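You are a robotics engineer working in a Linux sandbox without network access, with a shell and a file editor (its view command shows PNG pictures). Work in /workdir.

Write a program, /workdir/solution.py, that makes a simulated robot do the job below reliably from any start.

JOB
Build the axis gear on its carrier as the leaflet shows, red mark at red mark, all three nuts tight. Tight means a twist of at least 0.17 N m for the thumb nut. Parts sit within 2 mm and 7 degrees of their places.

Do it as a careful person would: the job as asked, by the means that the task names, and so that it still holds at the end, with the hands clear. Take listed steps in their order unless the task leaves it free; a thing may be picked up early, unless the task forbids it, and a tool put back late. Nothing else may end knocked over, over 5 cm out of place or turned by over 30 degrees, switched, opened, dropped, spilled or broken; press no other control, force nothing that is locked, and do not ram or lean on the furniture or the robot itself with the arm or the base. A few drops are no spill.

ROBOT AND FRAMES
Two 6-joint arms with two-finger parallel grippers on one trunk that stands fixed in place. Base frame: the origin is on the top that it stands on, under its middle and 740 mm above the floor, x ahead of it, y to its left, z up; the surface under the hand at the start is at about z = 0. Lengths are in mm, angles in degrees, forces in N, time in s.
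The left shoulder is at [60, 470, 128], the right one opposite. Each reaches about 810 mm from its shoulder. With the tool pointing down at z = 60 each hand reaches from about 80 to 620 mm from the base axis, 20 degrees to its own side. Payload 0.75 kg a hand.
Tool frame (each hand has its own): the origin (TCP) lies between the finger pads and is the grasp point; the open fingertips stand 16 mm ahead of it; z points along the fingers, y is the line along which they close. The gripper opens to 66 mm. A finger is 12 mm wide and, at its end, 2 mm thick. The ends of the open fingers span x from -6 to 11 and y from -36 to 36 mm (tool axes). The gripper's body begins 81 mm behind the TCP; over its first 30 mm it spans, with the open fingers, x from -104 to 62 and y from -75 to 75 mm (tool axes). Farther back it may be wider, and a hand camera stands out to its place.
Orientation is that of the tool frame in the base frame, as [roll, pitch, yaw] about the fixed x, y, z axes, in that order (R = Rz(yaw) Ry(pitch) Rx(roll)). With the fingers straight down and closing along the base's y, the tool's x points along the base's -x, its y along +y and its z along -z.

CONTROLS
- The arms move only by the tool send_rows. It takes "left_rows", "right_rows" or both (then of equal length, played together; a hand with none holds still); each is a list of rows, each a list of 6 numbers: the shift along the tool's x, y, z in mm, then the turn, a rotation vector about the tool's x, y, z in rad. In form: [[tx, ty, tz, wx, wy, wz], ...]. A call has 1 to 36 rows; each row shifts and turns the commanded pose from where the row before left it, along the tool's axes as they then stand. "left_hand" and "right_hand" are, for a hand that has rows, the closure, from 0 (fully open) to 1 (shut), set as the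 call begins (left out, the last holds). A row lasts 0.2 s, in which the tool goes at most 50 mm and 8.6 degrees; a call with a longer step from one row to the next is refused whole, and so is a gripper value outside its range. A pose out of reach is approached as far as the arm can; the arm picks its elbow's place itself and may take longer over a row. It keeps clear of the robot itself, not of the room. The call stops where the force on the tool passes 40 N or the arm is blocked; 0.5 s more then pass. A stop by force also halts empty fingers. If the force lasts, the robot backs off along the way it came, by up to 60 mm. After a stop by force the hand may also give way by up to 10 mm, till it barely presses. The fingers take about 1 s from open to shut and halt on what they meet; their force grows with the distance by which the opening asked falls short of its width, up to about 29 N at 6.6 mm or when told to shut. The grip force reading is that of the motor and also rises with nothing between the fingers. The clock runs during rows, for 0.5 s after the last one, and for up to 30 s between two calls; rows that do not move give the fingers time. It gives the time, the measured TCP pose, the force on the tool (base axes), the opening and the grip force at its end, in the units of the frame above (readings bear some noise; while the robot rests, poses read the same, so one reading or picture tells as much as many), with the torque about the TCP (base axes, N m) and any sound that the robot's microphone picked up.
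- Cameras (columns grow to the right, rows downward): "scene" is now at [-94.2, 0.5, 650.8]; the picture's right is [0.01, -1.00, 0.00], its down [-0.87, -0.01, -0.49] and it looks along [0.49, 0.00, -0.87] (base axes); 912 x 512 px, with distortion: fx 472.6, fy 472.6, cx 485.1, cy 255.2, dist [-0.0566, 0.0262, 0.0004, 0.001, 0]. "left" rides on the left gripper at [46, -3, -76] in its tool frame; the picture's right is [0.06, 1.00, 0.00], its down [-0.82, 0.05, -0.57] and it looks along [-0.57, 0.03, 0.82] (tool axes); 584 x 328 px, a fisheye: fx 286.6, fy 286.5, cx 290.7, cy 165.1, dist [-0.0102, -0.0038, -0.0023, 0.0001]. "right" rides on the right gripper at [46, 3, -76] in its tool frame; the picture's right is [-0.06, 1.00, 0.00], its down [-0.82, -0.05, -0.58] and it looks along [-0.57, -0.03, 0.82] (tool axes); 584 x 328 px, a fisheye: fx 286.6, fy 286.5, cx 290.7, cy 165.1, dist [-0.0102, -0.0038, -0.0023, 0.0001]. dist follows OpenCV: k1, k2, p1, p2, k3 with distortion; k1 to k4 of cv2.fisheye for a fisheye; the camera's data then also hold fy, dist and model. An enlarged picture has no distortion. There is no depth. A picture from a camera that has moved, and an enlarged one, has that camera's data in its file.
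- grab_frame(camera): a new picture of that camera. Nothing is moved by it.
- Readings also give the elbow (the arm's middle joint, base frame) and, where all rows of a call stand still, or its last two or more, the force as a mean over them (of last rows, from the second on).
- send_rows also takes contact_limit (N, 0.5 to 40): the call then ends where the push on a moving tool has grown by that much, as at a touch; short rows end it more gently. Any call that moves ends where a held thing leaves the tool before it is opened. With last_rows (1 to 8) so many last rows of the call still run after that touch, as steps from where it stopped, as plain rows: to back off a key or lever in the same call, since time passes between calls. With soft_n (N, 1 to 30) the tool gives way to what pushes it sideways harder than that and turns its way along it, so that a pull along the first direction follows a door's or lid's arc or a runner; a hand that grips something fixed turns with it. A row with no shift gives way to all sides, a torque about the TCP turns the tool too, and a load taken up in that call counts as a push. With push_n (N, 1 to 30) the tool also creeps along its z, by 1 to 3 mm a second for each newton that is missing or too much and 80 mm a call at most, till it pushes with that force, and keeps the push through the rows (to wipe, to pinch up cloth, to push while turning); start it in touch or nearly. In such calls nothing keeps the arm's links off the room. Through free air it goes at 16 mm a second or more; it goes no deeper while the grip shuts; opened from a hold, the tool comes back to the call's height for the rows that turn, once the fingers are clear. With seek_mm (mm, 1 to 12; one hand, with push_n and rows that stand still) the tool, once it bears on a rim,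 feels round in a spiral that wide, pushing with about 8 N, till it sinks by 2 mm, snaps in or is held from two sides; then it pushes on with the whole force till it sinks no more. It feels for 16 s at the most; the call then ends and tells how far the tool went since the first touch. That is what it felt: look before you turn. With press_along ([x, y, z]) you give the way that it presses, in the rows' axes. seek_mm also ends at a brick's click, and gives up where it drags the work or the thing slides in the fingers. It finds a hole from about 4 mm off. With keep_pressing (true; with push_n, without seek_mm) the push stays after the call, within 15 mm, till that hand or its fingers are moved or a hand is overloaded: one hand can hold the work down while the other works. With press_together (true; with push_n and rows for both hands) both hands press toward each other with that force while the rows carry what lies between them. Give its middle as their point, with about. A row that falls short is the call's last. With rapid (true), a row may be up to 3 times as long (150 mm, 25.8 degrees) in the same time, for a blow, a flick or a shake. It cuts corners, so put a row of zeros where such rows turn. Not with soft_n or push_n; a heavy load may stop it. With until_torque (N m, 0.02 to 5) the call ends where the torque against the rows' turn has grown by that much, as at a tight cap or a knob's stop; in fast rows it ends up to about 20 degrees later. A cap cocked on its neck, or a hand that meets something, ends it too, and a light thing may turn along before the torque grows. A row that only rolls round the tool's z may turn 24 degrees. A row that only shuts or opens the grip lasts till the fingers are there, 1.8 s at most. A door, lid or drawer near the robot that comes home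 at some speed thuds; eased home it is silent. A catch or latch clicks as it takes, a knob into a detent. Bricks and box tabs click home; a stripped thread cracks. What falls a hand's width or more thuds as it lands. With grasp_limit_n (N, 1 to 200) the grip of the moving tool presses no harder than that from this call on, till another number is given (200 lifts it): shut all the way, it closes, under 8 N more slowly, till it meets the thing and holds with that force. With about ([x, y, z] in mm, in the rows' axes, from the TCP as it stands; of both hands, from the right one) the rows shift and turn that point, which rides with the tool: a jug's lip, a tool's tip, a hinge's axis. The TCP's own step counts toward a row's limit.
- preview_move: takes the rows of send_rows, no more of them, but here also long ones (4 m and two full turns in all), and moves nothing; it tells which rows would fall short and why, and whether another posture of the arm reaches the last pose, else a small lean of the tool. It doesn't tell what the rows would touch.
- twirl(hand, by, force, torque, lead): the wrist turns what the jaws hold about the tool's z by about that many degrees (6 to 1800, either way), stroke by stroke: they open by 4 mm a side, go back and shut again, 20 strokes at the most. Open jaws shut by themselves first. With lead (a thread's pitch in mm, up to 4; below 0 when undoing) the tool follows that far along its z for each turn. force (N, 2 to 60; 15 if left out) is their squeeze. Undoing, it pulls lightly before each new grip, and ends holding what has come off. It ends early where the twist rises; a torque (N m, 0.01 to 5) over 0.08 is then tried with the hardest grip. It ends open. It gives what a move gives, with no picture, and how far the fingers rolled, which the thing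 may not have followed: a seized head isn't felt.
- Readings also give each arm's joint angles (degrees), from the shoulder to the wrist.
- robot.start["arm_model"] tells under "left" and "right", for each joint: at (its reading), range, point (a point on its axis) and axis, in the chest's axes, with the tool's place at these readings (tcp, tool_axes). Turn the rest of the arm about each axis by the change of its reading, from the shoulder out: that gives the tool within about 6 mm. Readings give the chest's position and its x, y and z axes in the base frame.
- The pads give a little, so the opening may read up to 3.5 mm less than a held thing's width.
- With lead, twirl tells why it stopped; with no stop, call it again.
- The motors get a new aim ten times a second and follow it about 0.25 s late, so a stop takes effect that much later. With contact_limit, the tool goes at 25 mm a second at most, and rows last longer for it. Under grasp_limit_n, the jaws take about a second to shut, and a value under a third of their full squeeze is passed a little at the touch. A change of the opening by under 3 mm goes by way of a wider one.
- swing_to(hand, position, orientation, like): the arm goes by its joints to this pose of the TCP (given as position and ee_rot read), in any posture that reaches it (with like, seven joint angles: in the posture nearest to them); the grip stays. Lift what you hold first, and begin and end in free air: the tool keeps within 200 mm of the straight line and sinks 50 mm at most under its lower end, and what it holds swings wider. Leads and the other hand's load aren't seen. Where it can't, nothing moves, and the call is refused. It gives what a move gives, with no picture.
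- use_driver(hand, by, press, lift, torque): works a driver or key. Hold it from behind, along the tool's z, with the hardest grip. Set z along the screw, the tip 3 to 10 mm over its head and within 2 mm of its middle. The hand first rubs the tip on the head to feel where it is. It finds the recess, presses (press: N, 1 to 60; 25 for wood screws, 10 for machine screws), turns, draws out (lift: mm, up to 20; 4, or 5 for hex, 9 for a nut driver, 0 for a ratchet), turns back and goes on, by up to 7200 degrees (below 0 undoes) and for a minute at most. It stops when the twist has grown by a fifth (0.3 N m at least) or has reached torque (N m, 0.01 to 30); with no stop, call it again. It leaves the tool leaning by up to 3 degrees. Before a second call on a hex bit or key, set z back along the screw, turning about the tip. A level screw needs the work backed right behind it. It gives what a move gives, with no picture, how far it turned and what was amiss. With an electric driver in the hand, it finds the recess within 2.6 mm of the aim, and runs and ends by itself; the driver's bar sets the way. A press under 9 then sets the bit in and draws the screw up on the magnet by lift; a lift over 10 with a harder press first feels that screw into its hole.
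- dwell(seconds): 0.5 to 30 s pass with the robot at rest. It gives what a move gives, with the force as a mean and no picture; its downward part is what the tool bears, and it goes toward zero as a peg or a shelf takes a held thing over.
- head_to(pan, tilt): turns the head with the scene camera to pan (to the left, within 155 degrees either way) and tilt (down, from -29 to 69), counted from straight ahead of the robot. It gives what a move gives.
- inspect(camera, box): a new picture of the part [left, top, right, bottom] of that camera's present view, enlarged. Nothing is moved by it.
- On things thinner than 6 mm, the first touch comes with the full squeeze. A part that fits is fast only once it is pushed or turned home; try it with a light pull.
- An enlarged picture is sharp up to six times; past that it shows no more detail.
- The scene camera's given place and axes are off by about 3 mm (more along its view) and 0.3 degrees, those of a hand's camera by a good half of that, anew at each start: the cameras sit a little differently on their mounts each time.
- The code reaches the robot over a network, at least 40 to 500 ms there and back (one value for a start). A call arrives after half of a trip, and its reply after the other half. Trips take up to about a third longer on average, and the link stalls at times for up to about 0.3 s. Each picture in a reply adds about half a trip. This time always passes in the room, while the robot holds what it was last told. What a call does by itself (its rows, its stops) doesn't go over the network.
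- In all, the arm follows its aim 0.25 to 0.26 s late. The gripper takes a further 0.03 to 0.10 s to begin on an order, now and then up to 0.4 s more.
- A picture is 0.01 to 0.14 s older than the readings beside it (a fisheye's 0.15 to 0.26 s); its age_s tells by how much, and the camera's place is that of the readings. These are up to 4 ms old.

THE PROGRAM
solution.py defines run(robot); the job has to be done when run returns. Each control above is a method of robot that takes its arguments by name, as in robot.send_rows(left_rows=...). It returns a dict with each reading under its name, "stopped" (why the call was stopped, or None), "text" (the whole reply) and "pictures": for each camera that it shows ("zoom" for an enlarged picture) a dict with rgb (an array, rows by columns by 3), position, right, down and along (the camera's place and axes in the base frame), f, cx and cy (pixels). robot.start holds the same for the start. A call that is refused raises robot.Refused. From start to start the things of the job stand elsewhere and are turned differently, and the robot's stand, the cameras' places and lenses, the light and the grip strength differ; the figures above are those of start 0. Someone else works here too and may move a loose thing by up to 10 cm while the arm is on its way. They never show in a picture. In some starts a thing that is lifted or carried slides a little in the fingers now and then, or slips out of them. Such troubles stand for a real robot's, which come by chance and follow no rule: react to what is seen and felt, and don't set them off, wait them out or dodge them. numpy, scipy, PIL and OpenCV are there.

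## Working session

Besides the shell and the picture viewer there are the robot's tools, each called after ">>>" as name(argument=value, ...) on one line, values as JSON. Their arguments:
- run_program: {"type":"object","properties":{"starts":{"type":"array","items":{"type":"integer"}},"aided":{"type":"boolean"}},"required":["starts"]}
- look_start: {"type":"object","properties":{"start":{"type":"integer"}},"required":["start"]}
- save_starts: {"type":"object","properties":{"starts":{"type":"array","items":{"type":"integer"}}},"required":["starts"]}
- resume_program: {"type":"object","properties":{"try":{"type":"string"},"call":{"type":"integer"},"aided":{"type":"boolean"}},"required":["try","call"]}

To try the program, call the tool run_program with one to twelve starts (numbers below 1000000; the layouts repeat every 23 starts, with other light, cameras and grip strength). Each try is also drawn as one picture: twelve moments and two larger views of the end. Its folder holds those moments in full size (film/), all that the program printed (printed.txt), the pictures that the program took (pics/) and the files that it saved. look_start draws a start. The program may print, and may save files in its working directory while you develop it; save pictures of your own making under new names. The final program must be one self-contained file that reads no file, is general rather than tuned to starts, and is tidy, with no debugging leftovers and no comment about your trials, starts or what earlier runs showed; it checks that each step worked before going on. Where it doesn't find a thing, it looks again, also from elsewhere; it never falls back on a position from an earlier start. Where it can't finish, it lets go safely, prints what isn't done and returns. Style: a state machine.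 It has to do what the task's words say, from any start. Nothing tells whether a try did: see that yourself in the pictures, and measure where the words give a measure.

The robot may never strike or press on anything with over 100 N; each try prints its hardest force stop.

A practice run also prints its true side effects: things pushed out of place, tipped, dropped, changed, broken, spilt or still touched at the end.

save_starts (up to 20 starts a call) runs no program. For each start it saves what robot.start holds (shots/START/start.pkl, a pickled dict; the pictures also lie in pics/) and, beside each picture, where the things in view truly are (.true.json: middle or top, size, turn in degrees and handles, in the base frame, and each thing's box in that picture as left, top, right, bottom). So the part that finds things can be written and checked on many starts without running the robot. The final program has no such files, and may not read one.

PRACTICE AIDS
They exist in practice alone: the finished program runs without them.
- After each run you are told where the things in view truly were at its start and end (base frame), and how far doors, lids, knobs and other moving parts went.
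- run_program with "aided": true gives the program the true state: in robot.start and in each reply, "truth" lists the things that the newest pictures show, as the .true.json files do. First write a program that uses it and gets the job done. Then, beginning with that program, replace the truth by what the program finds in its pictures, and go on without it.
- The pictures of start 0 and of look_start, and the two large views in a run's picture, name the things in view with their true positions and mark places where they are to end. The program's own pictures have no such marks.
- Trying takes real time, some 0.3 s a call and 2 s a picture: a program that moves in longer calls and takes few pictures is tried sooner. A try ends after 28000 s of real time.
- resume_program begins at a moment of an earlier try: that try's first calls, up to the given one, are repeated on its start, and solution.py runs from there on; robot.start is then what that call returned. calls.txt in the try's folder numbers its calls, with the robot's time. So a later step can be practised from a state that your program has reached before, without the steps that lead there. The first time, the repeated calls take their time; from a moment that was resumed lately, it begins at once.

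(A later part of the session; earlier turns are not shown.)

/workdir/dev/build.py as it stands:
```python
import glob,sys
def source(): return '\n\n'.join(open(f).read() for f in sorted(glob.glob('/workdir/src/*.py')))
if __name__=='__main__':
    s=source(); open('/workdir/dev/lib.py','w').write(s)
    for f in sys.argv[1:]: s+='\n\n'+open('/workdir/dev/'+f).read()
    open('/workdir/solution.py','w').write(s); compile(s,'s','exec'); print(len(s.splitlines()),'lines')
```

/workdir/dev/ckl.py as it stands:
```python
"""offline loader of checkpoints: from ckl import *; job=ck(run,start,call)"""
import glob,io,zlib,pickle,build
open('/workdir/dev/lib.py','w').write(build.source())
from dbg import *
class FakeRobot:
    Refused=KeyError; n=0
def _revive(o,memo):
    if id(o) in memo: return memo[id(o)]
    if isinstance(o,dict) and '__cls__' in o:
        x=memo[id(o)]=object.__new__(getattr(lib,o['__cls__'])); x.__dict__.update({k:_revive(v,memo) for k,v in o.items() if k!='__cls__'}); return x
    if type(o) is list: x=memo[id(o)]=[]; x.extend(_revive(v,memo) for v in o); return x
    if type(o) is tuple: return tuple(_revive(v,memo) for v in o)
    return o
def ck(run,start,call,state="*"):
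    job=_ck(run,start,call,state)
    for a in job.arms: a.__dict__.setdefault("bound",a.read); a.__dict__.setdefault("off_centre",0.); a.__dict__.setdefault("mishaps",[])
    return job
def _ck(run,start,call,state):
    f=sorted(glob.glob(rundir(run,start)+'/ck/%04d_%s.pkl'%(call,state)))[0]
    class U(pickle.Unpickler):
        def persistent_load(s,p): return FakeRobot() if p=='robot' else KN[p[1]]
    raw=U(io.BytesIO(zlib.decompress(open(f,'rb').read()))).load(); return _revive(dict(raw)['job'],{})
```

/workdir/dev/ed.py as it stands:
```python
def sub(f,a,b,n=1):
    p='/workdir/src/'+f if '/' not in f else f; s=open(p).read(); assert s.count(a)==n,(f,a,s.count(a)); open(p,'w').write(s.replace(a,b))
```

>>> run_program(starts=[208,209,210,211,212,213,214,215])

```text
start 208: the program crashed; ended at 790 s after 449 calls; force stops 0; side effects: none; picture: runs/037_start208/film.png
truly, at the start (base frame, mm): pin ring middle [193.0, 273.0, 13.0], turned 95.0 degrees; gold cam middle [140.0, 120.0, 5.0], turned 96.0 degrees; blue disc middle [282.0, 463.0, 5.0], turned 27.0 degrees; black cam middle [464.0, 166.0, 5.0], turned 16.0 degrees; red disc middle [474.0, 395.0, 5.0], turned 81.0 degrees; ring pin middle [204.0, 17.0, 24.0], turned 24.0 degrees; ring pin middle [416.0, -257.0, 24.0], turned -58.0 degrees; ring pin middle [181.0, 73.0, 24.0], turned 60.0 degrees; ring pin middle [196.0, -337.0, 24.0], turned -132.0 degrees; ring pin middle [456.0, -202.0, 24.0], turned -95.0 degrees; ring pin middle [427.0, 70.0, 24.0], turned 114.0 degrees; ring pin middle [173.0, -262.0, 24.0], turned -95.0 degrees; roller sleeve middle [353.0, -300.0, 17.0], turned -7.0 degrees; roller sleeve middle [104.0, -153.0, 17.0], turned 44.0 degrees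; roller sleeve middle [123.0, 35.0, 17.0], turned 97.0 degrees; carrier cover middle [284.0, -385.0, 11.0], turned -160.0 degrees
truly, at the end (base frame, mm): pin ring middle [305.0, 70.0, 31.0], turned -90.0 degrees; gold cam middle [305.0, 67.0, 37.0], turned -90.0 degrees; blue disc middle [305.0, 68.0, 37.0], turned 30.0 degrees; black cam middle [305.0, 73.0, 47.0], turned -93.0 degrees; red disc middle [306.0, 73.0, 47.0], turned 90.0 degrees; ring pin middle [305.0, 18.0, 42.0], turned 11.0 degrees; ring pin middle [254.0, 82.0, 42.0], turned -11.0 degrees; ring pin middle [356.0, 82.0, 42.0], turned 147.0 degrees; ring pin middle [264.0, 38.0, 42.0], turned 160.0 degrees; ring pin middle [328.0, 117.0, 42.0], turned -64.0 degrees; ring pin middle [346.0, 38.0, 42.0], turned 101.0 degrees; ring pin middle [282.0, 117.0, 42.0], turned 139.0 degrees; roller sleeve middle [291.0, 46.0, 49.0], turned 25.0 degrees; roller sleeve middle [291.0, 94.0, 49.0], turned 89.0 degrees; roller sleeve middle [333.0, 70.0, 49.0], turned 127.0 degrees; carrier cover middle [301.0, 76.0, 77.0], turned 30.0 degrees
trouble: the left arm fell short: stopped in row 12 (left hand): the held thing left the tool; the commanded pose is now the measured one
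Traceback (most recent call last):
  File "solution.py", line 2071, in run
    job.run(job.begin)
    ~~~~~~~^^^^^^^^^^^
  File "solution.py", line 1594, in run
    state = state()
  File "solution.py", line 2006, in check
    self.shortfalls += ['a thumb nut is seated, but did not read as tight'] * slack
                       ~~~~~~~~~~~~~~~~~~~~~~~~~~~~~~~~~~~~~~~~~~~~~~~~~~~~~^~~~~~~
TypeError: can't multiply sequence by non-int of type 'numpy.bool'

start 209: the program crashed; ended at 750 s after 467 calls; force stops 0; side effects: none; picture: runs/037_start209/film.png
truly, at the start (base frame, mm): pin ring middle [87.0, 228.0, 13.0], turned 170.0 degrees; gold cam middle [110.0, 51.0, 5.0], turned 14.0 degrees; blue disc middle [305.0, 315.0, 5.0], turned -2.0 degrees; black cam middle [433.0, 73.0, 5.0], turned 160.0 degrees; red disc middle [493.0, 378.0, 5.0], turned 168.0 degrees; ring pin middle [375.0, 154.0, 24.0], turned 82.0 degrees; ring pin middle [100.0, -166.0, 24.0], turned 174.0 degrees; ring pin middle [192.0, -314.0, 24.0], turned -56.0 degrees; ring pin middle [343.0, 165.0, 24.0], turned -100.0 degrees; ring pin middle [327.0, -178.0, 24.0], turned -2.0 degrees; ring pin middle [329.0, -230.0, 24.0], turned 108.0 degrees; ring pin middle [70.0, 3.0, 24.0], turned -176.0 degrees; roller sleeve middle [397.0, -3.0, 17.0], turned 141.0 degrees; roller sleeve middle [339.0, -64.0, 17.0], turned 71.0 degrees; roller sleeve middle [365.0, -256.0, 17.0], turned 157.0 degrees; carrier cover middle [409.0, -103.0, 11.0], turned 12.0 degrees
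truly, at the end (base frame, mm): pin ring middle [255.0, 70.0, 31.0], turned -89.0 degrees; blue disc middle [255.0, 68.0, 37.0], turned -89.0 degrees; black cam middle [255.0, 73.0, 47.0], turned -88.0 degrees; red disc middle [255.0, 73.0, 47.0], turned 90.0 degrees; ring pin middle [296.0, 38.0, 42.0], turned 66.0 degrees; ring pin middle [277.0, 117.0, 42.0], turned 57.0 degrees; ring pin middle [204.0, 82.0, 42.0], turned 108.0 degrees; ring pin middle [256.0, 18.0, 42.0], turned -132.0 degrees; ring pin middle [306.0, 82.0, 42.0], turned -3.0 degrees; ring pin middle [232.0, 117.0, 42.0], turned -176.0 degrees; ring pin middle [215.0, 37.0, 42.0], turned 112.0 degrees; roller sleeve middle [283.0, 70.0, 49.0], turned 167.0 degrees; roller sleeve middle [241.0, 94.0, 49.0], turned 54.0 degrees; roller sleeve middle [241.0, 46.0, 49.0], turned -155.0 degrees; carrier cover middle [252.0, 77.0, 77.0], turned 30.0 degrees; thumb nut middle [125.0, -283.0, 14.0], turned -164.0 degrees
trouble: no pin can be taken
trouble: the pin does not go in
Traceback (most recent call last):
  File "solution.py", line 2071, in run
    job.run(job.begin)
    ~~~~~~~^^^^^^^^^^^
  File "solution.py", line 1594, in run
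    state = state()
  File "solution.py", line 2006, in check
    self.shortfalls += ['a thumb nut is seated, but did not read as tight'] * slack
                       ~~~~~~~~~~~~~~~~~~~~~~~~~~~~~~~~~~~~~~~~~~~~~~~~~~~~~^~~~~~~
TypeError: can't multiply sequence by non-int of type 'numpy.bool'

start 210: the program crashed; ended at 707 s after 417 calls; force stops 0; side effects: none; picture: runs/037_start210/film.png
truly, at the start (base frame, mm): pin ring middle [137.0, 146.0, 13.0], turned 69.0 degrees; gold cam middle [448.0, 239.0, 5.0], turned 162.0 degrees; blue disc middle [283.0, 388.0, 5.0], turned -77.0 degrees; black cam middle [598.0, 228.0, 5.0], turned 78.0 degrees; red disc middle [455.0, 382.0, 5.0], turned 150.0 degrees; ring pin middle [461.0, 176.0, 24.0], turned 20.0 degrees; ring pin middle [442.0, -235.0, 24.0], turned 46.0 degrees; ring pin middle [469.0, -105.0, 24.0], turned 55.0 degrees; ring pin middle [76.0, -96.0, 24.0], turned -36.0 degrees; ring pin middle [383.0, -204.0, 24.0], turned -46.0 degrees; ring pin middle [395.0, -108.0, 24.0], turned 159.0 degrees; ring pin middle [166.0, -68.0, 24.0], turned -72.0 degrees; roller sleeve middle [434.0, 28.0, 17.0], turned -9.0 degrees; roller sleeve middle [496.0, -303.0, 17.0], turned -47.0 degrees; roller sleeve middle [392.0, -263.0, 17.0], turned 128.0 degrees; carrier cover middle [180.0, -5.0, 11.0], turned 96.0 degrees
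truly, at the end (base frame, mm): pin ring middle [305.0, 20.0, 31.0], turned -90.0 degrees; gold cam middle [305.0, 17.0, 37.0], turned -92.0 degrees; blue disc middle [305.0, 17.0, 37.0], turned -91.0 degrees; black cam middle [305.0, 23.0, 47.0], turned -88.0 degrees; red disc middle [305.0, 23.0, 47.0], turned 90.0 degrees; ring pin middle [355.0, 31.0, 42.0], turned -38.0 degrees; ring pin middle [264.0, -13.0, 42.0], turned 56.0 degrees; ring pin middle [345.0, -13.0, 42.0], turned 70.0 degrees; ring pin middle [283.0, 67.0, 42.0], turned 56.0 degrees; ring pin middle [254.0, 31.0, 42.0], turned -33.0 degrees; ring pin middle [304.0, -32.0, 42.0], turned -171.0 degrees; ring pin middle [328.0, 67.0, 42.0], turned -57.0 degrees; roller sleeve middle [333.0, 20.0, 49.0], turned 4.0 degrees; roller sleeve middle [291.0, -4.0, 49.0], turned -3.0 degrees; roller sleeve middle [291.0, 44.0, 49.0], turned -169.0 degrees; carrier cover middle [302.0, 14.0, 77.0], turned 150.0 degrees
Traceback (most recent call last):
  File "solution.py", line 2071, in run
    job.run(job.begin)
    ~~~~~~~^^^^^^^^^^^
  File "solution.py", line 1594, in run
    state = state()
  File "solution.py", line 2006, in check
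    self.shortfalls += ['a thumb nut is seated, but did not read as tight'] * slack
                       ~~~~~~~~~~~~~~~~~~~~~~~~~~~~~~~~~~~~~~~~~~~~~~~~~~~~~^~~~~~~
TypeError: can't multiply sequence by non-int of type 'numpy.bool'

start 211: the program crashed; ended at 815 s after 449 calls; force stops 0; side effects: none; picture: runs/037_start211/film.png
truly, at the start (base frame, mm): pin ring middle [89.0, 275.0, 13.0], turned 96.0 degrees; gold cam middle [97.0, -50.0, 5.0], turned 161.0 degrees; blue disc middle [229.0, 420.0, 5.0], turned -5.0 degrees; black cam middle [278.0, 212.0, 5.0], turned -122.0 degrees; red disc middle [377.0, 435.0, 5.0], turned 138.0 degrees; ring pin middle [214.0, 268.0, 24.0], turned -36.0 degrees; ring pin middle [376.0, -282.0, 24.0], turned -123.0 degrees; ring pin middle [442.0, 25.0, 24.0], turned -90.0 degrees; ring pin middle [196.0, 191.0, 24.0], turned 145.0 degrees; ring pin middle [102.0, -206.0, 24.0], turned 118.0 degrees; ring pin middle [86.0, 67.0, 24.0], turned 42.0 degrees; ring pin middle [328.0, -91.0, 24.0], turned -28.0 degrees; roller sleeve middle [383.0, 133.0, 17.0], turned 78.0 degrees; roller sleeve middle [88.0, 130.0, 17.0], turned 125.0 degrees; roller sleeve middle [306.0, -323.0, 17.0], turned 116.0 degrees; carrier cover middle [411.0, -186.0, 11.0], turned -56.0 degrees
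truly, at the end (base frame, mm): pin ring middle [255.0, 69.0, 31.0], turned -90.0 degrees; gold cam middle [255.0, 67.0, 37.0], turned -88.0 degrees; blue disc middle [255.0, 67.0, 37.0], turned 30.0 degrees; black cam middle [255.0, 73.0, 47.0], turned -89.0 degrees; red disc middle [255.0, 73.0, 47.0], turned 90.0 degrees; ring pin middle [278.0, 116.0, 42.0], turned -49.0 degrees; ring pin middle [214.0, 38.0, 42.0], turned -165.0 degrees; ring pin middle [295.0, 37.0, 42.0], turned -106.0 degrees; ring pin middle [306.0, 81.0, 42.0], turned -153.0 degrees; ring pin middle [204.0, 81.0, 42.0], turned 110.0 degrees; ring pin middle [233.0, 116.0, 42.0], turned 25.0 degrees; ring pin middle [255.0, 18.0, 42.0], turned -13.0 degrees; roller sleeve middle [283.0, 70.0, 49.0], turned 77.0 degrees; roller sleeve middle [241.0, 95.0, 49.0], turned 139.0 degrees; roller sleeve middle [241.0, 46.0, 49.0], turned 162.0 degrees; carrier cover middle [262.0, 70.0, 77.0], turned -90.0 degrees
trouble: the left arm fell short: stopped in row 12 (left hand): the held thing left the tool; the commanded pose is now the measured one
Traceback (most recent call last):
  File "solution.py", line 2071, in run
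    job.run(job.begin)
    ~~~~~~~^^^^^^^^^^^
  File "solution.py", line 1594, in run
    state = state()
  File "solution.py", line 2006, in check
    self.shortfalls += ['a thumb nut is seated, but did not read as tight'] * slack
                       ~~~~~~~~~~~~~~~~~~~~~~~~~~~~~~~~~~~~~~~~~~~~~~~~~~~~~^~~~~~~
TypeError: can't multiply sequence by non-int of type 'numpy.bool'

start 212: the program crashed; ended at 937 s after 513 calls; force stops 0; side effects: none; picture: runs/037_start212/film.png
truly, at the start (base frame, mm): pin ring middle [205.0, 231.0, 13.0], turned 103.0 degrees; gold cam middle [189.0, 103.0, 5.0], turned -79.0 degrees; blue disc middle [355.0, 193.0, 5.0], turned -86.0 degrees; black cam middle [103.0, 349.0, 5.0], turned -21.0 degrees; red disc middle [458.0, 350.0, 5.0], turned 10.0 degrees; ring pin middle [454.0, 44.0, 24.0], turned 148.0 degrees; ring pin middle [397.0, -214.0, 24.0], turned -36.0 degrees; ring pin middle [435.0, -73.0, 24.0], turned 147.0 degrees; ring pin middle [445.0, -354.0, 24.0], turned -37.0 degrees; ring pin middle [147.0, -148.0, 24.0], turned 174.0 degrees; ring pin middle [122.0, 36.0, 24.0], turned 48.0 degrees; ring pin middle [144.0, -219.0, 24.0], turned -111.0 degrees; roller sleeve middle [399.0, -354.0, 17.0], turned 61.0 degrees; roller sleeve middle [441.0, -179.0, 17.0], turned -93.0 degrees; roller sleeve middle [153.0, -33.0, 17.0], turned 31.0 degrees; carrier cover middle [552.0, -284.0, 11.0], turned -97.0 degrees
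truly, at the end (base frame, mm): pin ring middle [305.0, 20.0, 31.0], turned -90.0 degrees; gold cam middle [305.0, 17.0, 37.0], turned -89.0 degrees; blue disc middle [305.0, 18.0, 37.0], turned -150.0 degrees; black cam middle [305.0, 23.0, 47.0], turned -90.0 degrees; red disc middle [305.0, 23.0, 47.0], turned -28.0 degrees; ring pin middle [305.0, -32.0, 42.0], turned 118.0 degrees; ring pin middle [346.0, -12.0, 42.0], turned -5.0 degrees; ring pin middle [265.0, -12.0, 42.0], turned -50.0 degrees; ring pin middle [254.0, 32.0, 42.0], turned -7.0 degrees; ring pin middle [328.0, 67.0, 42.0], turned -171.0 degrees; ring pin middle [356.0, 32.0, 42.0], turned 5.0 degrees; ring pin middle [283.0, 67.0, 42.0], turned -81.0 degrees; roller sleeve middle [291.0, -4.0, 49.0], turned 114.0 degrees; roller sleeve middle [291.0, 45.0, 49.0], turned -33.0 degrees; roller sleeve middle [333.0, 21.0, 49.0], turned 77.0 degrees; carrier cover middle [302.0, 27.0, 77.0], turned 30.0 degrees
trouble: the left arm fell short: stopped in row 17 (left hand): the held thing left the tool; the commanded pose is now the measured one
trouble: the left arm fell short: stopped in row 10 (left hand): the held thing left the tool; the commanded pose is now the measured one
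trouble: the right arm fell short: stopped in row 11 (right hand): the held thing left the tool; the commanded pose is now the measured one
Traceback (most recent call last):
  File "solution.py", line 2071, in run
    job.run(job.begin)
    ~~~~~~~^^^^^^^^^^^
  File "solution.py", line 1594, in run
    state = state()
  File "solution.py", line 2006, in check
    self.shortfalls += ['a thumb nut is seated, but did not read as tight'] * slack
                       ~~~~~~~~~~~~~~~~~~~~~~~~~~~~~~~~~~~~~~~~~~~~~~~~~~~~~^~~~~~~
TypeError: can't multiply sequence by non-int of type 'numpy.bool'

start 213: the program crashed; ended at 973 s after 546 calls; force stops 0; side effects: none; picture: runs/037_start213/film.png
truly, at the start (base frame, mm): pin ring middle [163.0, 66.0, 13.0], turned 171.0 degrees; gold cam middle [391.0, 61.0, 5.0], turned 74.0 degrees; blue disc middle [163.0, 285.0, 5.0], turned 64.0 degrees; black cam middle [318.0, 53.0, 5.0], turned 164.0 degrees; red disc middle [386.0, 265.0, 5.0], turned -24.0 degrees; ring pin middle [550.0, -352.0, 24.0], turned 2.0 degrees; ring pin middle [375.0, -205.0, 24.0], turned 3.0 degrees; ring pin middle [136.0, -102.0, 24.0], turned -178.0 degrees; ring pin middle [426.0, -443.0, 24.0], turned -12.0 degrees; ring pin middle [177.0, -123.0, 24.0], turned -162.0 degrees; ring pin middle [447.0, -31.0, 24.0], turned -96.0 degrees; ring pin middle [446.0, -364.0, 24.0], turned 128.0 degrees; roller sleeve middle [384.0, -389.0, 17.0], turned -18.0 degrees; roller sleeve middle [373.0, -285.0, 17.0], turned -58.0 degrees; roller sleeve middle [132.0, -264.0, 17.0], turned -27.0 degrees; carrier cover middle [431.0, -282.0, 11.0], turned -92.0 degrees
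truly, at the end (base frame, mm): 
trouble: the right arm fell short: stopped in row 20 (right hand): the held thing left the tool; the commanded pose is now the measured one
trouble: the ring does not go in
trouble: the ring is not on its seat
trouble: the right arm fell short: stopped in row 11 (right hand): the held thing left the tool; the commanded pose is now the measured one
trouble: the right arm fell short: stopped in row 13 (right hand): the held thing left the tool; the commanded pose is now the measured one
Traceback (most recent call last):
  File "solution.py", line 2071, in run
    job.run(job.begin)
    ~~~~~~~^^^^^^^^^^^
  File "solution.py", line 1594, in run
    state = state()
  File "solution.py", line 2006, in check
    self.shortfalls += ['a thumb nut is seated, but did not read as tight'] * slack
                       ~~~~~~~~~~~~~~~~~~~~~~~~~~~~~~~~~~~~~~~~~~~~~~~~~~~~~^~~~~~~
TypeError: can't multiply sequence by non-int of type 'numpy.bool'

start 214: the program crashed; ended at 769 s after 395 calls; force stops 0; side effects: none; picture: runs/037_start214/film.png
truly, at the start (base frame, mm): pin ring middle [156.0, 244.0, 13.0], turned 94.0 degrees; gold cam middle [418.0, 450.0, 5.0], turned -24.0 degrees; blue disc middle [212.0, 485.0, 5.0], turned 172.0 degrees; black cam middle [290.0, 240.0, 5.0], turned -22.0 degrees; red disc middle [376.0, 337.0, 5.0], turned -177.0 degrees; ring pin middle [376.0, -61.0, 24.0], turned 36.0 degrees; ring pin middle [80.0, 16.0, 24.0], turned -171.0 degrees; ring pin middle [133.0, -40.0, 24.0], turned -67.0 degrees; ring pin middle [91.0, -275.0, 24.0], turned 17.0 degrees; ring pin middle [363.0, 45.0, 24.0], turned 173.0 degrees; ring pin middle [375.0, -13.0, 24.0], turned 144.0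 degrees; ring pin middle [82.0, -21.0, 24.0], turned 108.0 degrees; roller sleeve middle [143.0, -80.0, 17.0], turned -9.0 degrees; roller sleeve middle [464.0, -265.0, 17.0], turned -121.0 degrees; roller sleeve middle [136.0, 38.0, 17.0], turned -164.0 degrees; carrier cover middle [391.0, -144.0, 11.0], turned -100.0 degrees
truly, at the end (base frame, mm): pin ring middle [255.0, 70.0, 31.0], turned -90.0 degrees; gold cam middle [255.0, 67.0, 37.0], turned -90.0 degrees; blue disc middle [255.0, 67.0, 37.0], turned 30.0 degrees; black cam middle [255.0, 73.0, 47.0], turned -91.0 degrees; red disc middle [255.0, 73.0, 47.0], turned 150.0 degrees; ring pin middle [305.0, 81.0, 42.0], turned -6.0 degrees; ring pin middle [232.0, 116.0, 42.0], turned 131.0 degrees; ring pin middle [278.0, 117.0, 42.0], turned -50.0 degrees; ring pin middle [214.0, 37.0, 42.0], turned 123.0 degrees; ring pin middle [255.0, 18.0, 42.0], turned 145.0 degrees; ring pin middle [295.0, 37.0, 42.0], turned 146.0 degrees; ring pin middle [204.0, 81.0, 42.0], turned 79.0 degrees; roller sleeve middle [241.0, 94.0, 49.0], turned 51.0 degrees; roller sleeve middle [241.0, 46.0, 49.0], turned -107.0 degrees; roller sleeve middle [283.0, 70.0, 49.0], turned -133.0 degrees; carrier cover middle [262.0, 70.0, 77.0], turned -91.0 degrees
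Traceback (most recent call last):
  File "solution.py", line 2071, in run
    job.run(job.begin)
    ~~~~~~~^^^^^^^^^^^
  File "solution.py", line 1594, in run
    state = state()
  File "solution.py", line 2006, in check
    self.shortfalls += ['a thumb nut is seated, but did not read as tight'] * slack
                       ~~~~~~~~~~~~~~~~~~~~~~~~~~~~~~~~~~~~~~~~~~~~~~~~~~~~~^~~~~~~
TypeError: can't multiply sequence by non-int of type 'numpy.bool'

start 215: the program crashed; ended at 872 s after 503 calls; force stops 0; side effects: none; picture: runs/037_start215/film.png
truly, at the start (base frame, mm): pin ring middle [204.0, 174.0, 13.0], turned 164.0 degrees; gold cam middle [399.0, -169.0, 5.0], turned 109.0 degrees; blue disc middle [227.0, 380.0, 5.0], turned 36.0 degrees; black cam middle [381.0, 244.0, 5.0], turned -156.0 degrees; red disc middle [506.0, 385.0, 5.0], turned 173.0 degrees; ring pin middle [340.0, 131.0, 24.0], turned 68.0 degrees; ring pin middle [179.0, 50.0, 24.0], turned 81.0 degrees; ring pin middle [301.0, -362.0, 24.0], turned 123.0 degrees; ring pin middle [144.0, -307.0, 24.0], turned 102.0 degrees; ring pin middle [446.0, 81.0, 24.0], turned -137.0 degrees; ring pin middle [423.0, -213.0, 24.0], turned -173.0 degrees; ring pin middle [186.0, -309.0, 24.0], turned -142.0 degrees; roller sleeve middle [432.0, -106.0, 17.0], turned 17.0 degrees; roller sleeve middle [436.0, -44.0, 17.0], turned 72.0 degrees; roller sleeve middle [212.0, -390.0, 17.0], turned -171.0 degrees; carrier cover middle [134.0, -75.0, 11.0], turned -48.0 degrees
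truly, at the end (base frame, mm): pin ring middle [305.0, 20.0, 31.0], turned -91.0 degrees; gold cam middle [305.0, 17.0, 37.0], turned -90.0 degrees; blue disc middle [305.0, 17.0, 37.0], turned -30.0 degrees; black cam middle [305.0, 23.0, 47.0], turned -92.0 degrees; red disc middle [306.0, 23.0, 47.0], turned 150.0 degrees; ring pin middle [356.0, 30.0, 42.0], turned 112.0 degrees; ring pin middle [305.0, -32.0, 42.0], turned 86.0 degrees; ring pin middle [264.0, -13.0, 42.0], turned 139.0 degrees; ring pin middle [255.0, 31.0, 42.0], turned 9.0 degrees; ring pin middle [346.0, -13.0, 42.0], turned -154.0 degrees; ring pin middle [328.0, 67.0, 42.0], turned -155.0 degrees; ring pin middle [283.0, 67.0, 42.0], turned -98.0 degrees; roller sleeve middle [291.0, 44.0, 49.0], turned 61.0 degrees; roller sleeve middle [291.0, -4.0, 49.0], turned -142.0 degrees; carrier cover middle [312.0, 21.0, 77.0], turned -90.0 degrees; thumb nut middle [357.0, -371.0, 14.0], turned -58.0 degrees
trouble: the blue disc is not where it was
trouble: the left arm fell short: out of reach
trouble: the left arm fell short: out of reach
trouble: the left arm fell short: out of reach
Traceback (most recent call last):
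  File "solution.py", line 2071, in run
    job.run(job.begin)
    ~~~~~~~^^^^^^^^^^^
  File "solution.py", line 1594, in run
    state = state()
  File "solution.py", line 2006, in check
    self.shortfalls += ['a thumb nut is seated, but did not read as tight'] * slack
                       ~~~~~~~~~~~~~~~~~~~~~~~~~~~~~~~~~~~~~~~~~~~~~~~~~~~~~^~~~~~~
TypeError: can't multiply sequence by non-int of type 'numpy.bool'
```

```bash
cd /workdir/dev; python - <<'E'
from ed import sub
sub('h_job.py',"""        self.shortfalls += ['a thumb nut is seated, but did not read as tight'] * slack
""","""        if slack:
            self.shortfalls.append('a thumb nut is seated, but did not read as tight')
""")
E
grep -n "\] \* " ../src/*.py | head -20; diff -r src_032 ../src | grep '^[<>]' | wc -l; diff src_032/h_job.py ../src/h_job.py; for s in 209 213 215; do echo; cat ../runs/037_start$s/printed.txt | head -8; done; head -5 ../runs/037_start215/calls.txt
```

```text
../src/b_shapes.py:5:    return np.c_[np.cos(a), np.sin(a)] * radius + np.asarray(centre)[:2]
../src/b_shapes.py:88:            tops = np.maximum(tops, mask[cell[:, 1], cell[:, 0]] * (high[2] + 0.3))
../src/b_shapes.py:102:                t = enter[k, None] + (leave - enter)[k, None] * np.linspace(0, 1, 16)
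../src/b_shapes.py:103:                cell = np.round((points[k, None, :2] + t[..., None] * ray[k, None, :2] - low[:2]) / self.CELL).astype(int)
../src/d_pictures.py:29:            xy = p[..., :2] * (a * np.polyval(np.r_[self.dist[::-1], 1], a * a) / r)[..., None]
../src/d_pictures.py:93:        return pixels, along, along[..., ::-1] * [1, -1]
../src/d_pictures.py:99:        grid = (pixels[:, None, None] + normal[:, None, None] * s[:, None, None]
../src/d_pictures.py:100:                + along[:, None, None] * np.array([-2, -1, 0, 1, 2])[:, None])
../src/e_room.py:65:        red = np.log(rgb[..., 0] * rgb[..., 2] / rgb[..., 1] ** 2)
../src/e_room.py:247:        self.add_parts([kind] * (1 + sum(thing.kind.part is kind for thing in room.loose)))
../src/e_room.py:322:                T = max(spun(T, kind.yaws), key=lambda pose: Fit(views, kind.body, pose, [0] * 6, screens, widths[-1:]).share)
../src/e_room.py:338:        pixels = view.project(places[:, None] + heights[:, None] * UP)
../src/e_room.py:339:        solid = ~coloured(view, 'wood', places[:, None] + heights[:, None] * UP) & view.inside(pixels)
../src/f_arm.py:8:STILL = [0.0] * 6
../src/f_arm.py:70:        elbow = self.shoulder + base @ turn([0, q[1] + KINK, 0])[:, 2] * UPPER_ARM
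../src/f_arm.py:71:        return frame(elbow + fore[:, 2] * FOREARM + hand[:, 2] * HAND_LENGTH, hand)
../src/f_arm.py:163:            z = unit(A[:3, 2] * (1 - k) + B[:3, 2] * k)
../src/f_arm.py:165:            T = frame(A[:3, 3] * (1 - k) + B[:3, 3] * k, np.c_[np.cross(y, z), y, z])
../src/h_job.py:110:        path = [arm.aim] * 3 * (arm.closure < 1) + arm.stroke(roll, sink)
../src/h_job.py:486:            arm.mishaps += [arm.bound] * (not arm.parked)
98
32c32
<         self.steps = list(STEPS)
---
>         self.steps, self.shortfalls = list(STEPS), []
153,154c153,155
<     def grasp_pose(self):
<         return self.plan.part.T @ self.plan.taking @ self.plan.grip.T
---
>     def way_in(self):
>         """The tool's poses that lead to the grip; it comes down on the first."""
>         return [self.plan.part.T @ self.plan.taking @ T for T in self.plan.grip.way_in]
178c179
<         if kind in FLAT:
---
>         if kind.part in FLAT:
336,337c337,338
<         rise = free_rise(self.grasp_pose(), hand_points(grip.opening), room.posts(), grip.depth + 16)
<         self.travel(arm, raised(self.grasp_pose(), rise))
---
>         first = self.way_in()[0]
>         self.travel(arm, raised(first, free_rise(first, hand_points(grip.opening), room.posts(), grip.depth + 16)))
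348,349c349,352
<         rise = free_rise(self.grasp_pose(), hand_points(grip.opening), self.room.posts(), grip.depth + 10)
<         self.settle(self.grasp_pose(), rise, PAD, 2.0)
---
>         first, *rest = self.way_in()
>         self.settle(first, free_rise(first, hand_points(grip.opening), self.room.posts(), grip.depth + 10), PAD, 2.0)
>         if rest:
>             arm.go(arm.path(rest, 4.0))
444,445c447,449
<         if not self.sits_well(T) or (part.kind is NUT and max(self.twists, default=0) < TIGHT):
<             print(f'trouble: the {part.kind.name} sits badly')
---
>         slack = part.kind is NUT and max(self.twists, default=0) < TIGHT
>         if not self.sits_well(T) or (slack and self.troubles < PATIENCE - 3):
>             print(f'trouble: the {part.kind.name}', 'is not tight enough' if self.sits_well(T) else 'sits badly')
448a453,454
>         if slack:
>             self.shortfalls.append('a thumb nut is seated, but did not read as tight')
459c465
<         """Stands the part on the table, for the other hand or for a better grip."""
---
>         """Stands the part on the table, for the other hand or for a better grip. A righted flat part must be found anew."""
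472c478
<         return self.choose
---
>         return self.survey if plan.rest.kind in FLAT and self.kind in FALLEN else self.choose
514,517c520,521
<     if job.steps:
<         print('not done:', ', '.join(kind.name for kind, _ in job.steps))
<     else:
<         print('done: all parts are seated and the nuts are tight')
---
>     undone = job.shortfalls + [kind.name for kind, _ in job.steps]
>     print('not done: ' + '; '.join(undone) if undone else 'done: all parts are seated and the nuts are tight')

trouble: no pin can be taken
trouble: the pin does not go in
Traceback (most recent call last):
  File "solution.py", line 2071, in run

trouble: the right arm fell short: stopped in row 20 (right hand): the held thing left the tool; the commanded pose is now the measured one
trouble: the ring does not go in
trouble: the ring is not on its seat
trouble: the right arm fell short: stopped in row 11 (right hand): the held thing left the tool; the commanded pose is now the measured one
trouble: the right arm fell short: stopped in row 13 (right hand): the held thing left the tool; the commanded pose is now the measured one
Traceback (most recent call last):

trouble: the blue disc is not where it was
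trouble: the left arm fell short: out of reach
trouble: the left arm fell short: out of reach
trouble: the left arm fell short: out of reach
Traceback (most recent call last):
1 0.8 s swing_to
2 2.4 s send_rows
3 3.2 s swing_to
4 5.1 s send_rows
5 6.3 s head_to
```

View /workdir/runs/037_start213/film.png

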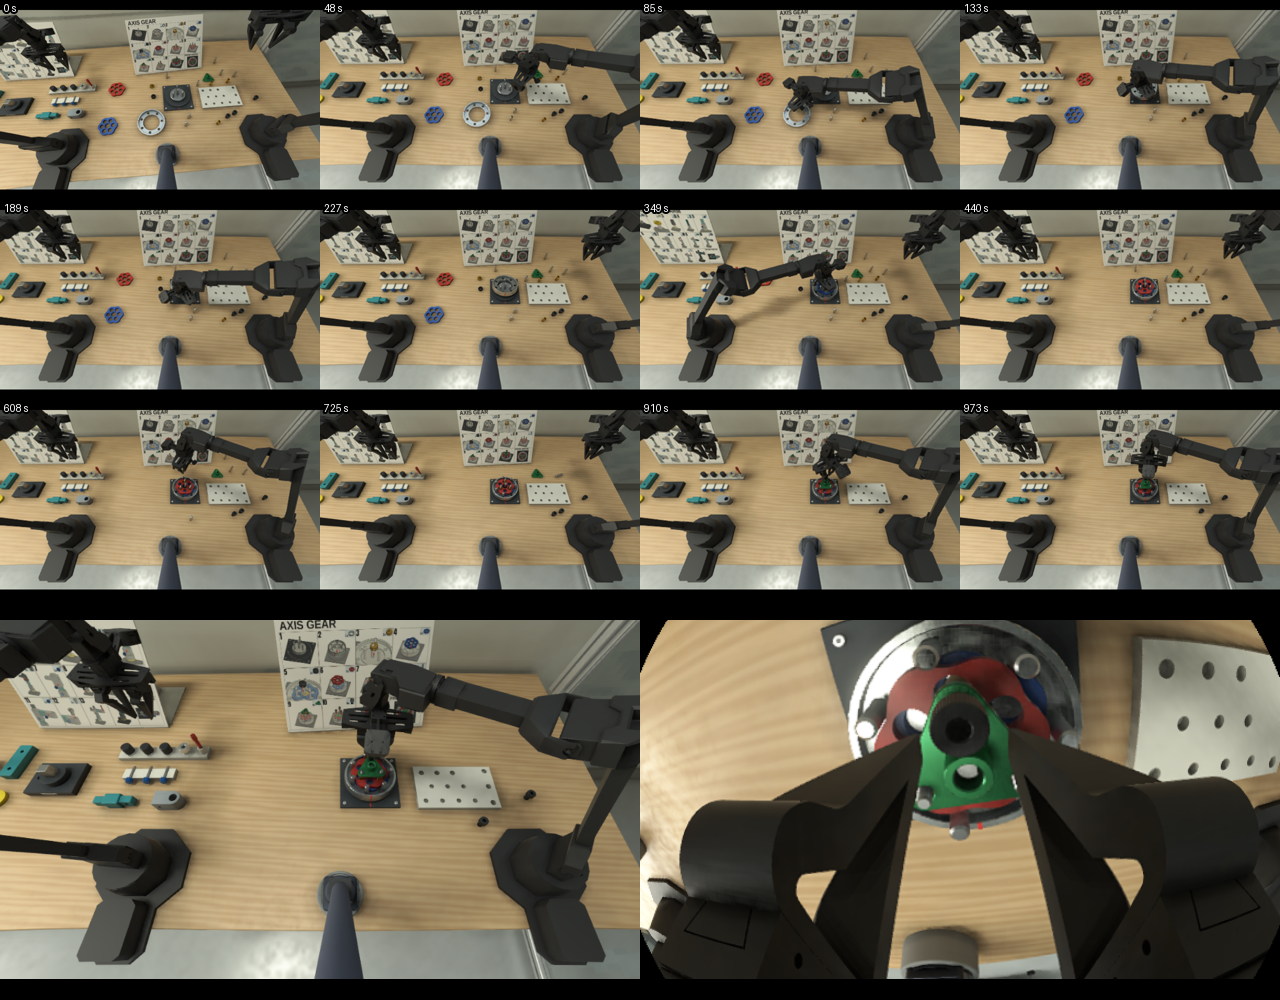

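```bash
cd /workdir/runs/037_start215; ls; sed -n 60,150p calls.txt | cut -c1-150 | tr '\n' '|'; ls pics | head -120 | tr '\n' ' '; cat /workdir/dev/t75.py; cat /workdir/dev/t77.py
```

```text
calls.txt
film
film.png
pics
printed.txt
solution.py
60 94.1 s send_rows|61 96.7 s send_rows|62 97.8 s dwell|63 98.0 s inspect|64 102.2 s send_rows|65 103.1 s send_rows|66 104.1 s send_rows|67 105.7 s send_rows|68 106.8 s dwell|69 107.0 s inspect|70 109.8 s send_rows|71 112.9 s send_rows|72 114.0 s dwell|73 114.1 s inspect|74 116.8 s send_rows|75 118.0 s send_rows|76 122.4 s send_rows|77 123.5 s dwell|78 123.6 s inspect|79 126.3 s send_rows|80 129.0 s send_rows|81 130.1 s dwell|82 130.2 s inspect|83 133.5 s send_rows|84 135.0 s send_rows|85 136.3 s send_rows|86 137.7 s send_rows|87 138.8 s dwell|88 139.0 s inspect|89 142.1 s send_rows|90 144.0 s send_rows|91 145.1 s dwell|92 145.2 s inspect|93 146.5 s send_rows|94 148.3 s send_rows|95 149.4 s dwell|96 149.5 s grab_frame|97 149.7 s inspect|98 149.9 s inspect|99 150.1 s inspect|100 150.3 s inspect|101 150.5 s inspect|102 150.7 s inspect|103 150.9 s inspect|104 151.1 s inspect|105 151.3 s inspect|106 151.5 s inspect|107 151.7 s inspect|108 151.9 s inspect|109 175.3 s send_rows|110 176.4 s dwell|111 176.6 s inspect|112 179.2 s send_rows|113 181.4 s send_rows|114 182.2 s send_rows|115 183.7 s send_rows|116 184.5 s swing_to|117 186.3 s send_rows|118 187.5 s dwell|119 187.6 s grab_frame|120 187.8 s inspect|121 188.0 s inspect|122 188.2 s inspect|123 188.4 s inspect|124 188.6 s inspect|125 188.8 s inspect|126 189.0 s inspect|127 189.2 s inspect|128 189.4 s inspect|129 189.6 s inspect|130 189.8 s inspect|131 190.0 s inspect|132 219.0 s send_rows|133 220.1 s dwell|134 220.2 s inspect|135 221.7 s send_rows|136 222.5 s send_rows|137 223.9 s send_rows|138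 224.8 s swing_to|139 226.6 s send_rows|140 227.7 s dwell|141 227.8 s grab_frame|142 228.1 s inspect|143 228.2 s inspect|144 228.4 s inspect|145 228.6 s inspect|146 228.8 s inspect|147 229.0 s inspect|148 229.2 s inspect|149 229.4 s inspect|150 229.6 s inspect|000_left.json 000_left.png 000_right.json 000_right.png 000_scene.json 000_scene.png 008_scene.json 008_scene.png 009_zoom.json 009_zoom.png 010_zoom.json 010_zoom.png 011_zoom.json 011_zoom.png 012_zoom.json 012_zoom.png 013_zoom.json 013_zoom.png 014_zoom.json 014_zoom.png 015_zoom.json 015_zoom.png 016_zoom.json 016_zoom.png 017_zoom.json 017_zoom.png 018_zoom.json 018_zoom.png 019_zoom.json 019_zoom.png 020_zoom.json 020_zoom.png 024_zoom.json 024_zoom.png 027_zoom.json 027_zoom.png 031_zoom.json 031_zoom.png 034_zoom.json 034_zoom.png 038_zoom.json 038_zoom.png 043_zoom.json 043_zoom.png 046_zoom.json 046_zoom.png 050_zoom.json 050_zoom.png 053_zoom.json 053_zoom.png 057_zoom.json 057_zoom.png 061_zoom.json 061_zoom.png 067_zoom.json 067_zoom.png 074_zoom.json 074_zoom.png 081_zoom.json 081_zoom.png 086_zoom.json 086_zoom.png 093_zoom.json 093_zoom.png 098_zoom.json 098_zoom.png 105_zoom.json 105_zoom.png 110_zoom.json 110_zoom.png 114_scene.json 114_scene.png 115_zoom.json 115_zoom.png 116_zoom.json 116_zoom.png 117_zoom.json 117_zoom.png 118_zoom.json 118_zoom.png 119_zoom.json 119_zoom.png 120_zoom.json 120_zoom.png 121_zoom.json 121_zoom.png 122_zoom.json 122_zoom.png 123_zoom.json 123_zoom.png 124_zoom.json 124_zoom.png 125_zoom.json 125_zoom.png 126_zoom.json 126_zoom.png 130_zoom.json 130_zoom.png 139_scene.json 139_scene.png 140_zoom.json 140_zoom.png 141_zoom.json 141_zoom.png 142_zoom.json 142_zoom.png 143_zoom.json 143_zoom.png 144_zoom.json 144_zoom.png 145_zoom.json 145_zoom.png 146_zoom.json 146_zoom.png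 147_zoom.json 147_zoom.png 148_zoom.json 148_zoom.png 149_zoom.json 149_zoom.png from ckl import *
import sys,time
def pv(d,n):
    f=glob.glob(d+'/pics/%03d_*.json'%n)[0]; j=json.load(open(f)); j['rgb']=cv2.imread(f[:-4]+'png')[:,:,::-1]; return View(j)
def surveys(d):
    return sorted(int(f.split('/')[-1][:3]) for f in glob.glob(d+'/pics/*_scene.json'))
if __name__=='__main__':
    d=rundir(33,207); ids=surveys(d); print(ids)
    ids=[i for i in ids[1:] if glob.glob(d+'/pics/%03d_zoom.json'%(i+12))]
    room=Room(); V=[pv(d,ids[0]+k) for k in range(13)]; Survey(room,V[0],V[1:])
    for i in ids[-3:]:
        V=[pv(d,i+k) for k in range(13)]; S=Survey(room,V[0],V[1:]); room.loose=[]; f=S.find_parts([COVER,NUT,NUT,NUT])
        print(i,[(t.kind.name,t.place.round(),round(t.score,2),round(yaw_of(t.T))) for t in f])
    S.find_strangers()
    job=ck(32,109,int(sorted(glob.glob(rundir(32,109)+'/ck/*_choose.pkl'))[0].split('/')[-1][:4]),'choose')
    t=[t for t in room.loose if t.kind.part is COVER][0]
    room.built=[Thing(k,room.base.T@frame(p)) for k,p in STEPS[:15]]
    seat=room.base.T@frame(STEPS[15][1]); t0=time.time()
    print([(round(w[0]),w[1].side,w[2].lean) for w in pickups(room,job.arms,t)])
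    p=plan_carry(room,job.arms,t,seat); print(time.time()-t0,p and (p.arm.side,p.grip.lean,round(p.cost),p.rest.kind.name,p.rest.place))
    v=min(V[1:13],key=lambda v:norm(v.project(t.place)-v.size/2)); sheet([draw(v,t.kind.body,t.T)],1,900)
    with room.moved(t,p.rest):
        o=plan_carry(room,job.arms,p.rest,seat,detour=False); G=o.goal@o.grip.T; q=o.arm.joints_for(G)
        print(o.arm.side,o.grip.lean,o.cost,o.rest.place,G[:3,3],G[:3,2],q,norm(G[:2,3]-o.arm.shoulder[:2]),carry(G,PALM)[:,2].min(), awkwardness(o.arm,G,66,OWN_POSTS,70,8))
from ckl import *
import time
def resurvey(run,st,k=-1):
    L=log(run,st); ids=[l['i'] for l in L if l['tag']=='survey'][::13]; cks=sorted(glob.glob(rundir(run,st)+'/ck/*_survey.pkl'))
    job=ck(run,st,int(cks[k].split('/')[-1][:4]),'survey'); room=job.room; V=[vw(l) for l in L[ids[k]:ids[k]+13]]
    for v in V: v.covered[:]=0; v.T=room.camera_error@v.T
    return job,V
if __name__=='__main__':
  ims=[]
  for run,st,k,P in [(34,207,1,(209,189,13)),(34,201,2,(171,-247,13)),(30,185,-1,(213,130,13))]:
    job,V=resurvey(run,st,k); room=job.room; S=Survey(room,V[0],V[1:]); P=np.array(P,float)
    v=min(V[1:],key=lambda v:norm(v.project(P)-v.size/2)); u=np.round(v.project(P)).astype(int); r=45
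    g=((v.colours&COLOUR_BITS['gold'])>0)*255; im=np.hstack([v.rgb[max(0,u[1]-r):u[1]+r,u[0]-r:u[0]+r],np.dstack([g]*3)[max(0,u[1]-r):u[1]+r,u[0]-r:u[0]+r].astype(np.uint8)]); ims.append(cv2.resize(im,None,fx=4,fy=4))
    print([(t.place,round(t.score,2),round(yaw_of(t.T))) for t in S.candidates(LYING_CAMS[0])])
    print([(s,T[:3,3],yaw_of(T)) for s,T in sweep(v,LYING_CAMS[0].body,spun(frame(P*[1,1,0]),LYING_CAMS[0].yaws),spots(9,1.5),1.5)])
  sheet(ims,2,700)
  job=ck(34,201,98,'choose'); room=job.room; t=[t for t in room.loose if t.kind in FALLEN][0]; ways=pickups(room,job.arms,t); print([(round(w[0]),w[1].side,w[2].lean,w[2].width) for w in ways])
  t0=time.time(); p=plan_relay(room,job.arms,t,job.seat(),ways,t.kind); print(time.time()-t0,p and (p.cost,p.arm.side,p.grip.lean,p.rest.place))
```

View /workdir/runs/037_start215/film.png

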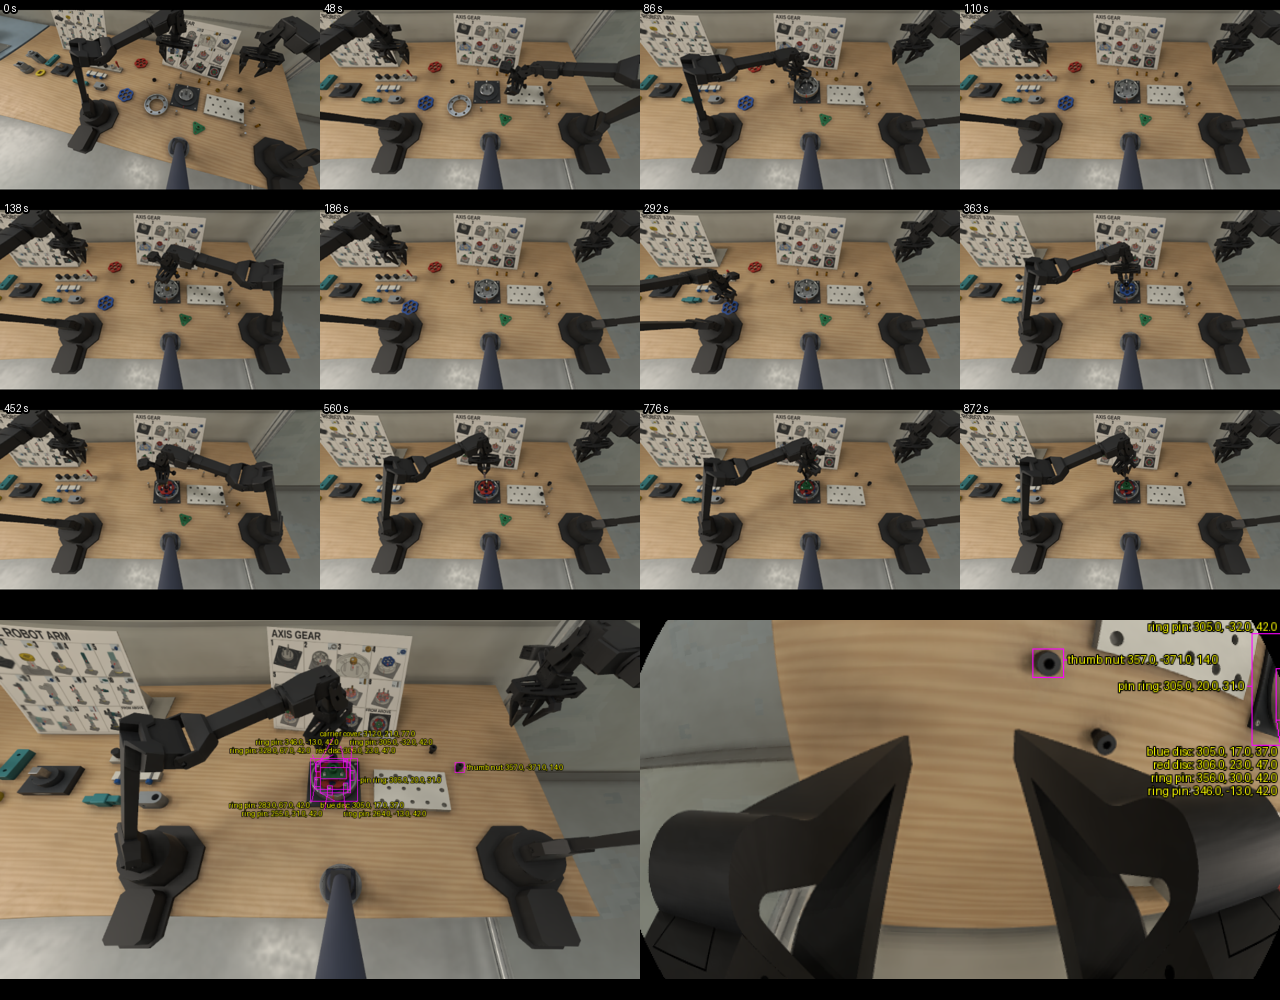

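```bash
cd /workdir/dev; python build.py; cp ../solution.py final_b.py; rm -rf src_037; cp -r ../src src_038; python -m pyflakes ../solution.py 2>&1 | head
```

```text
2074 lines
python3.13: No module named pyflakes
```

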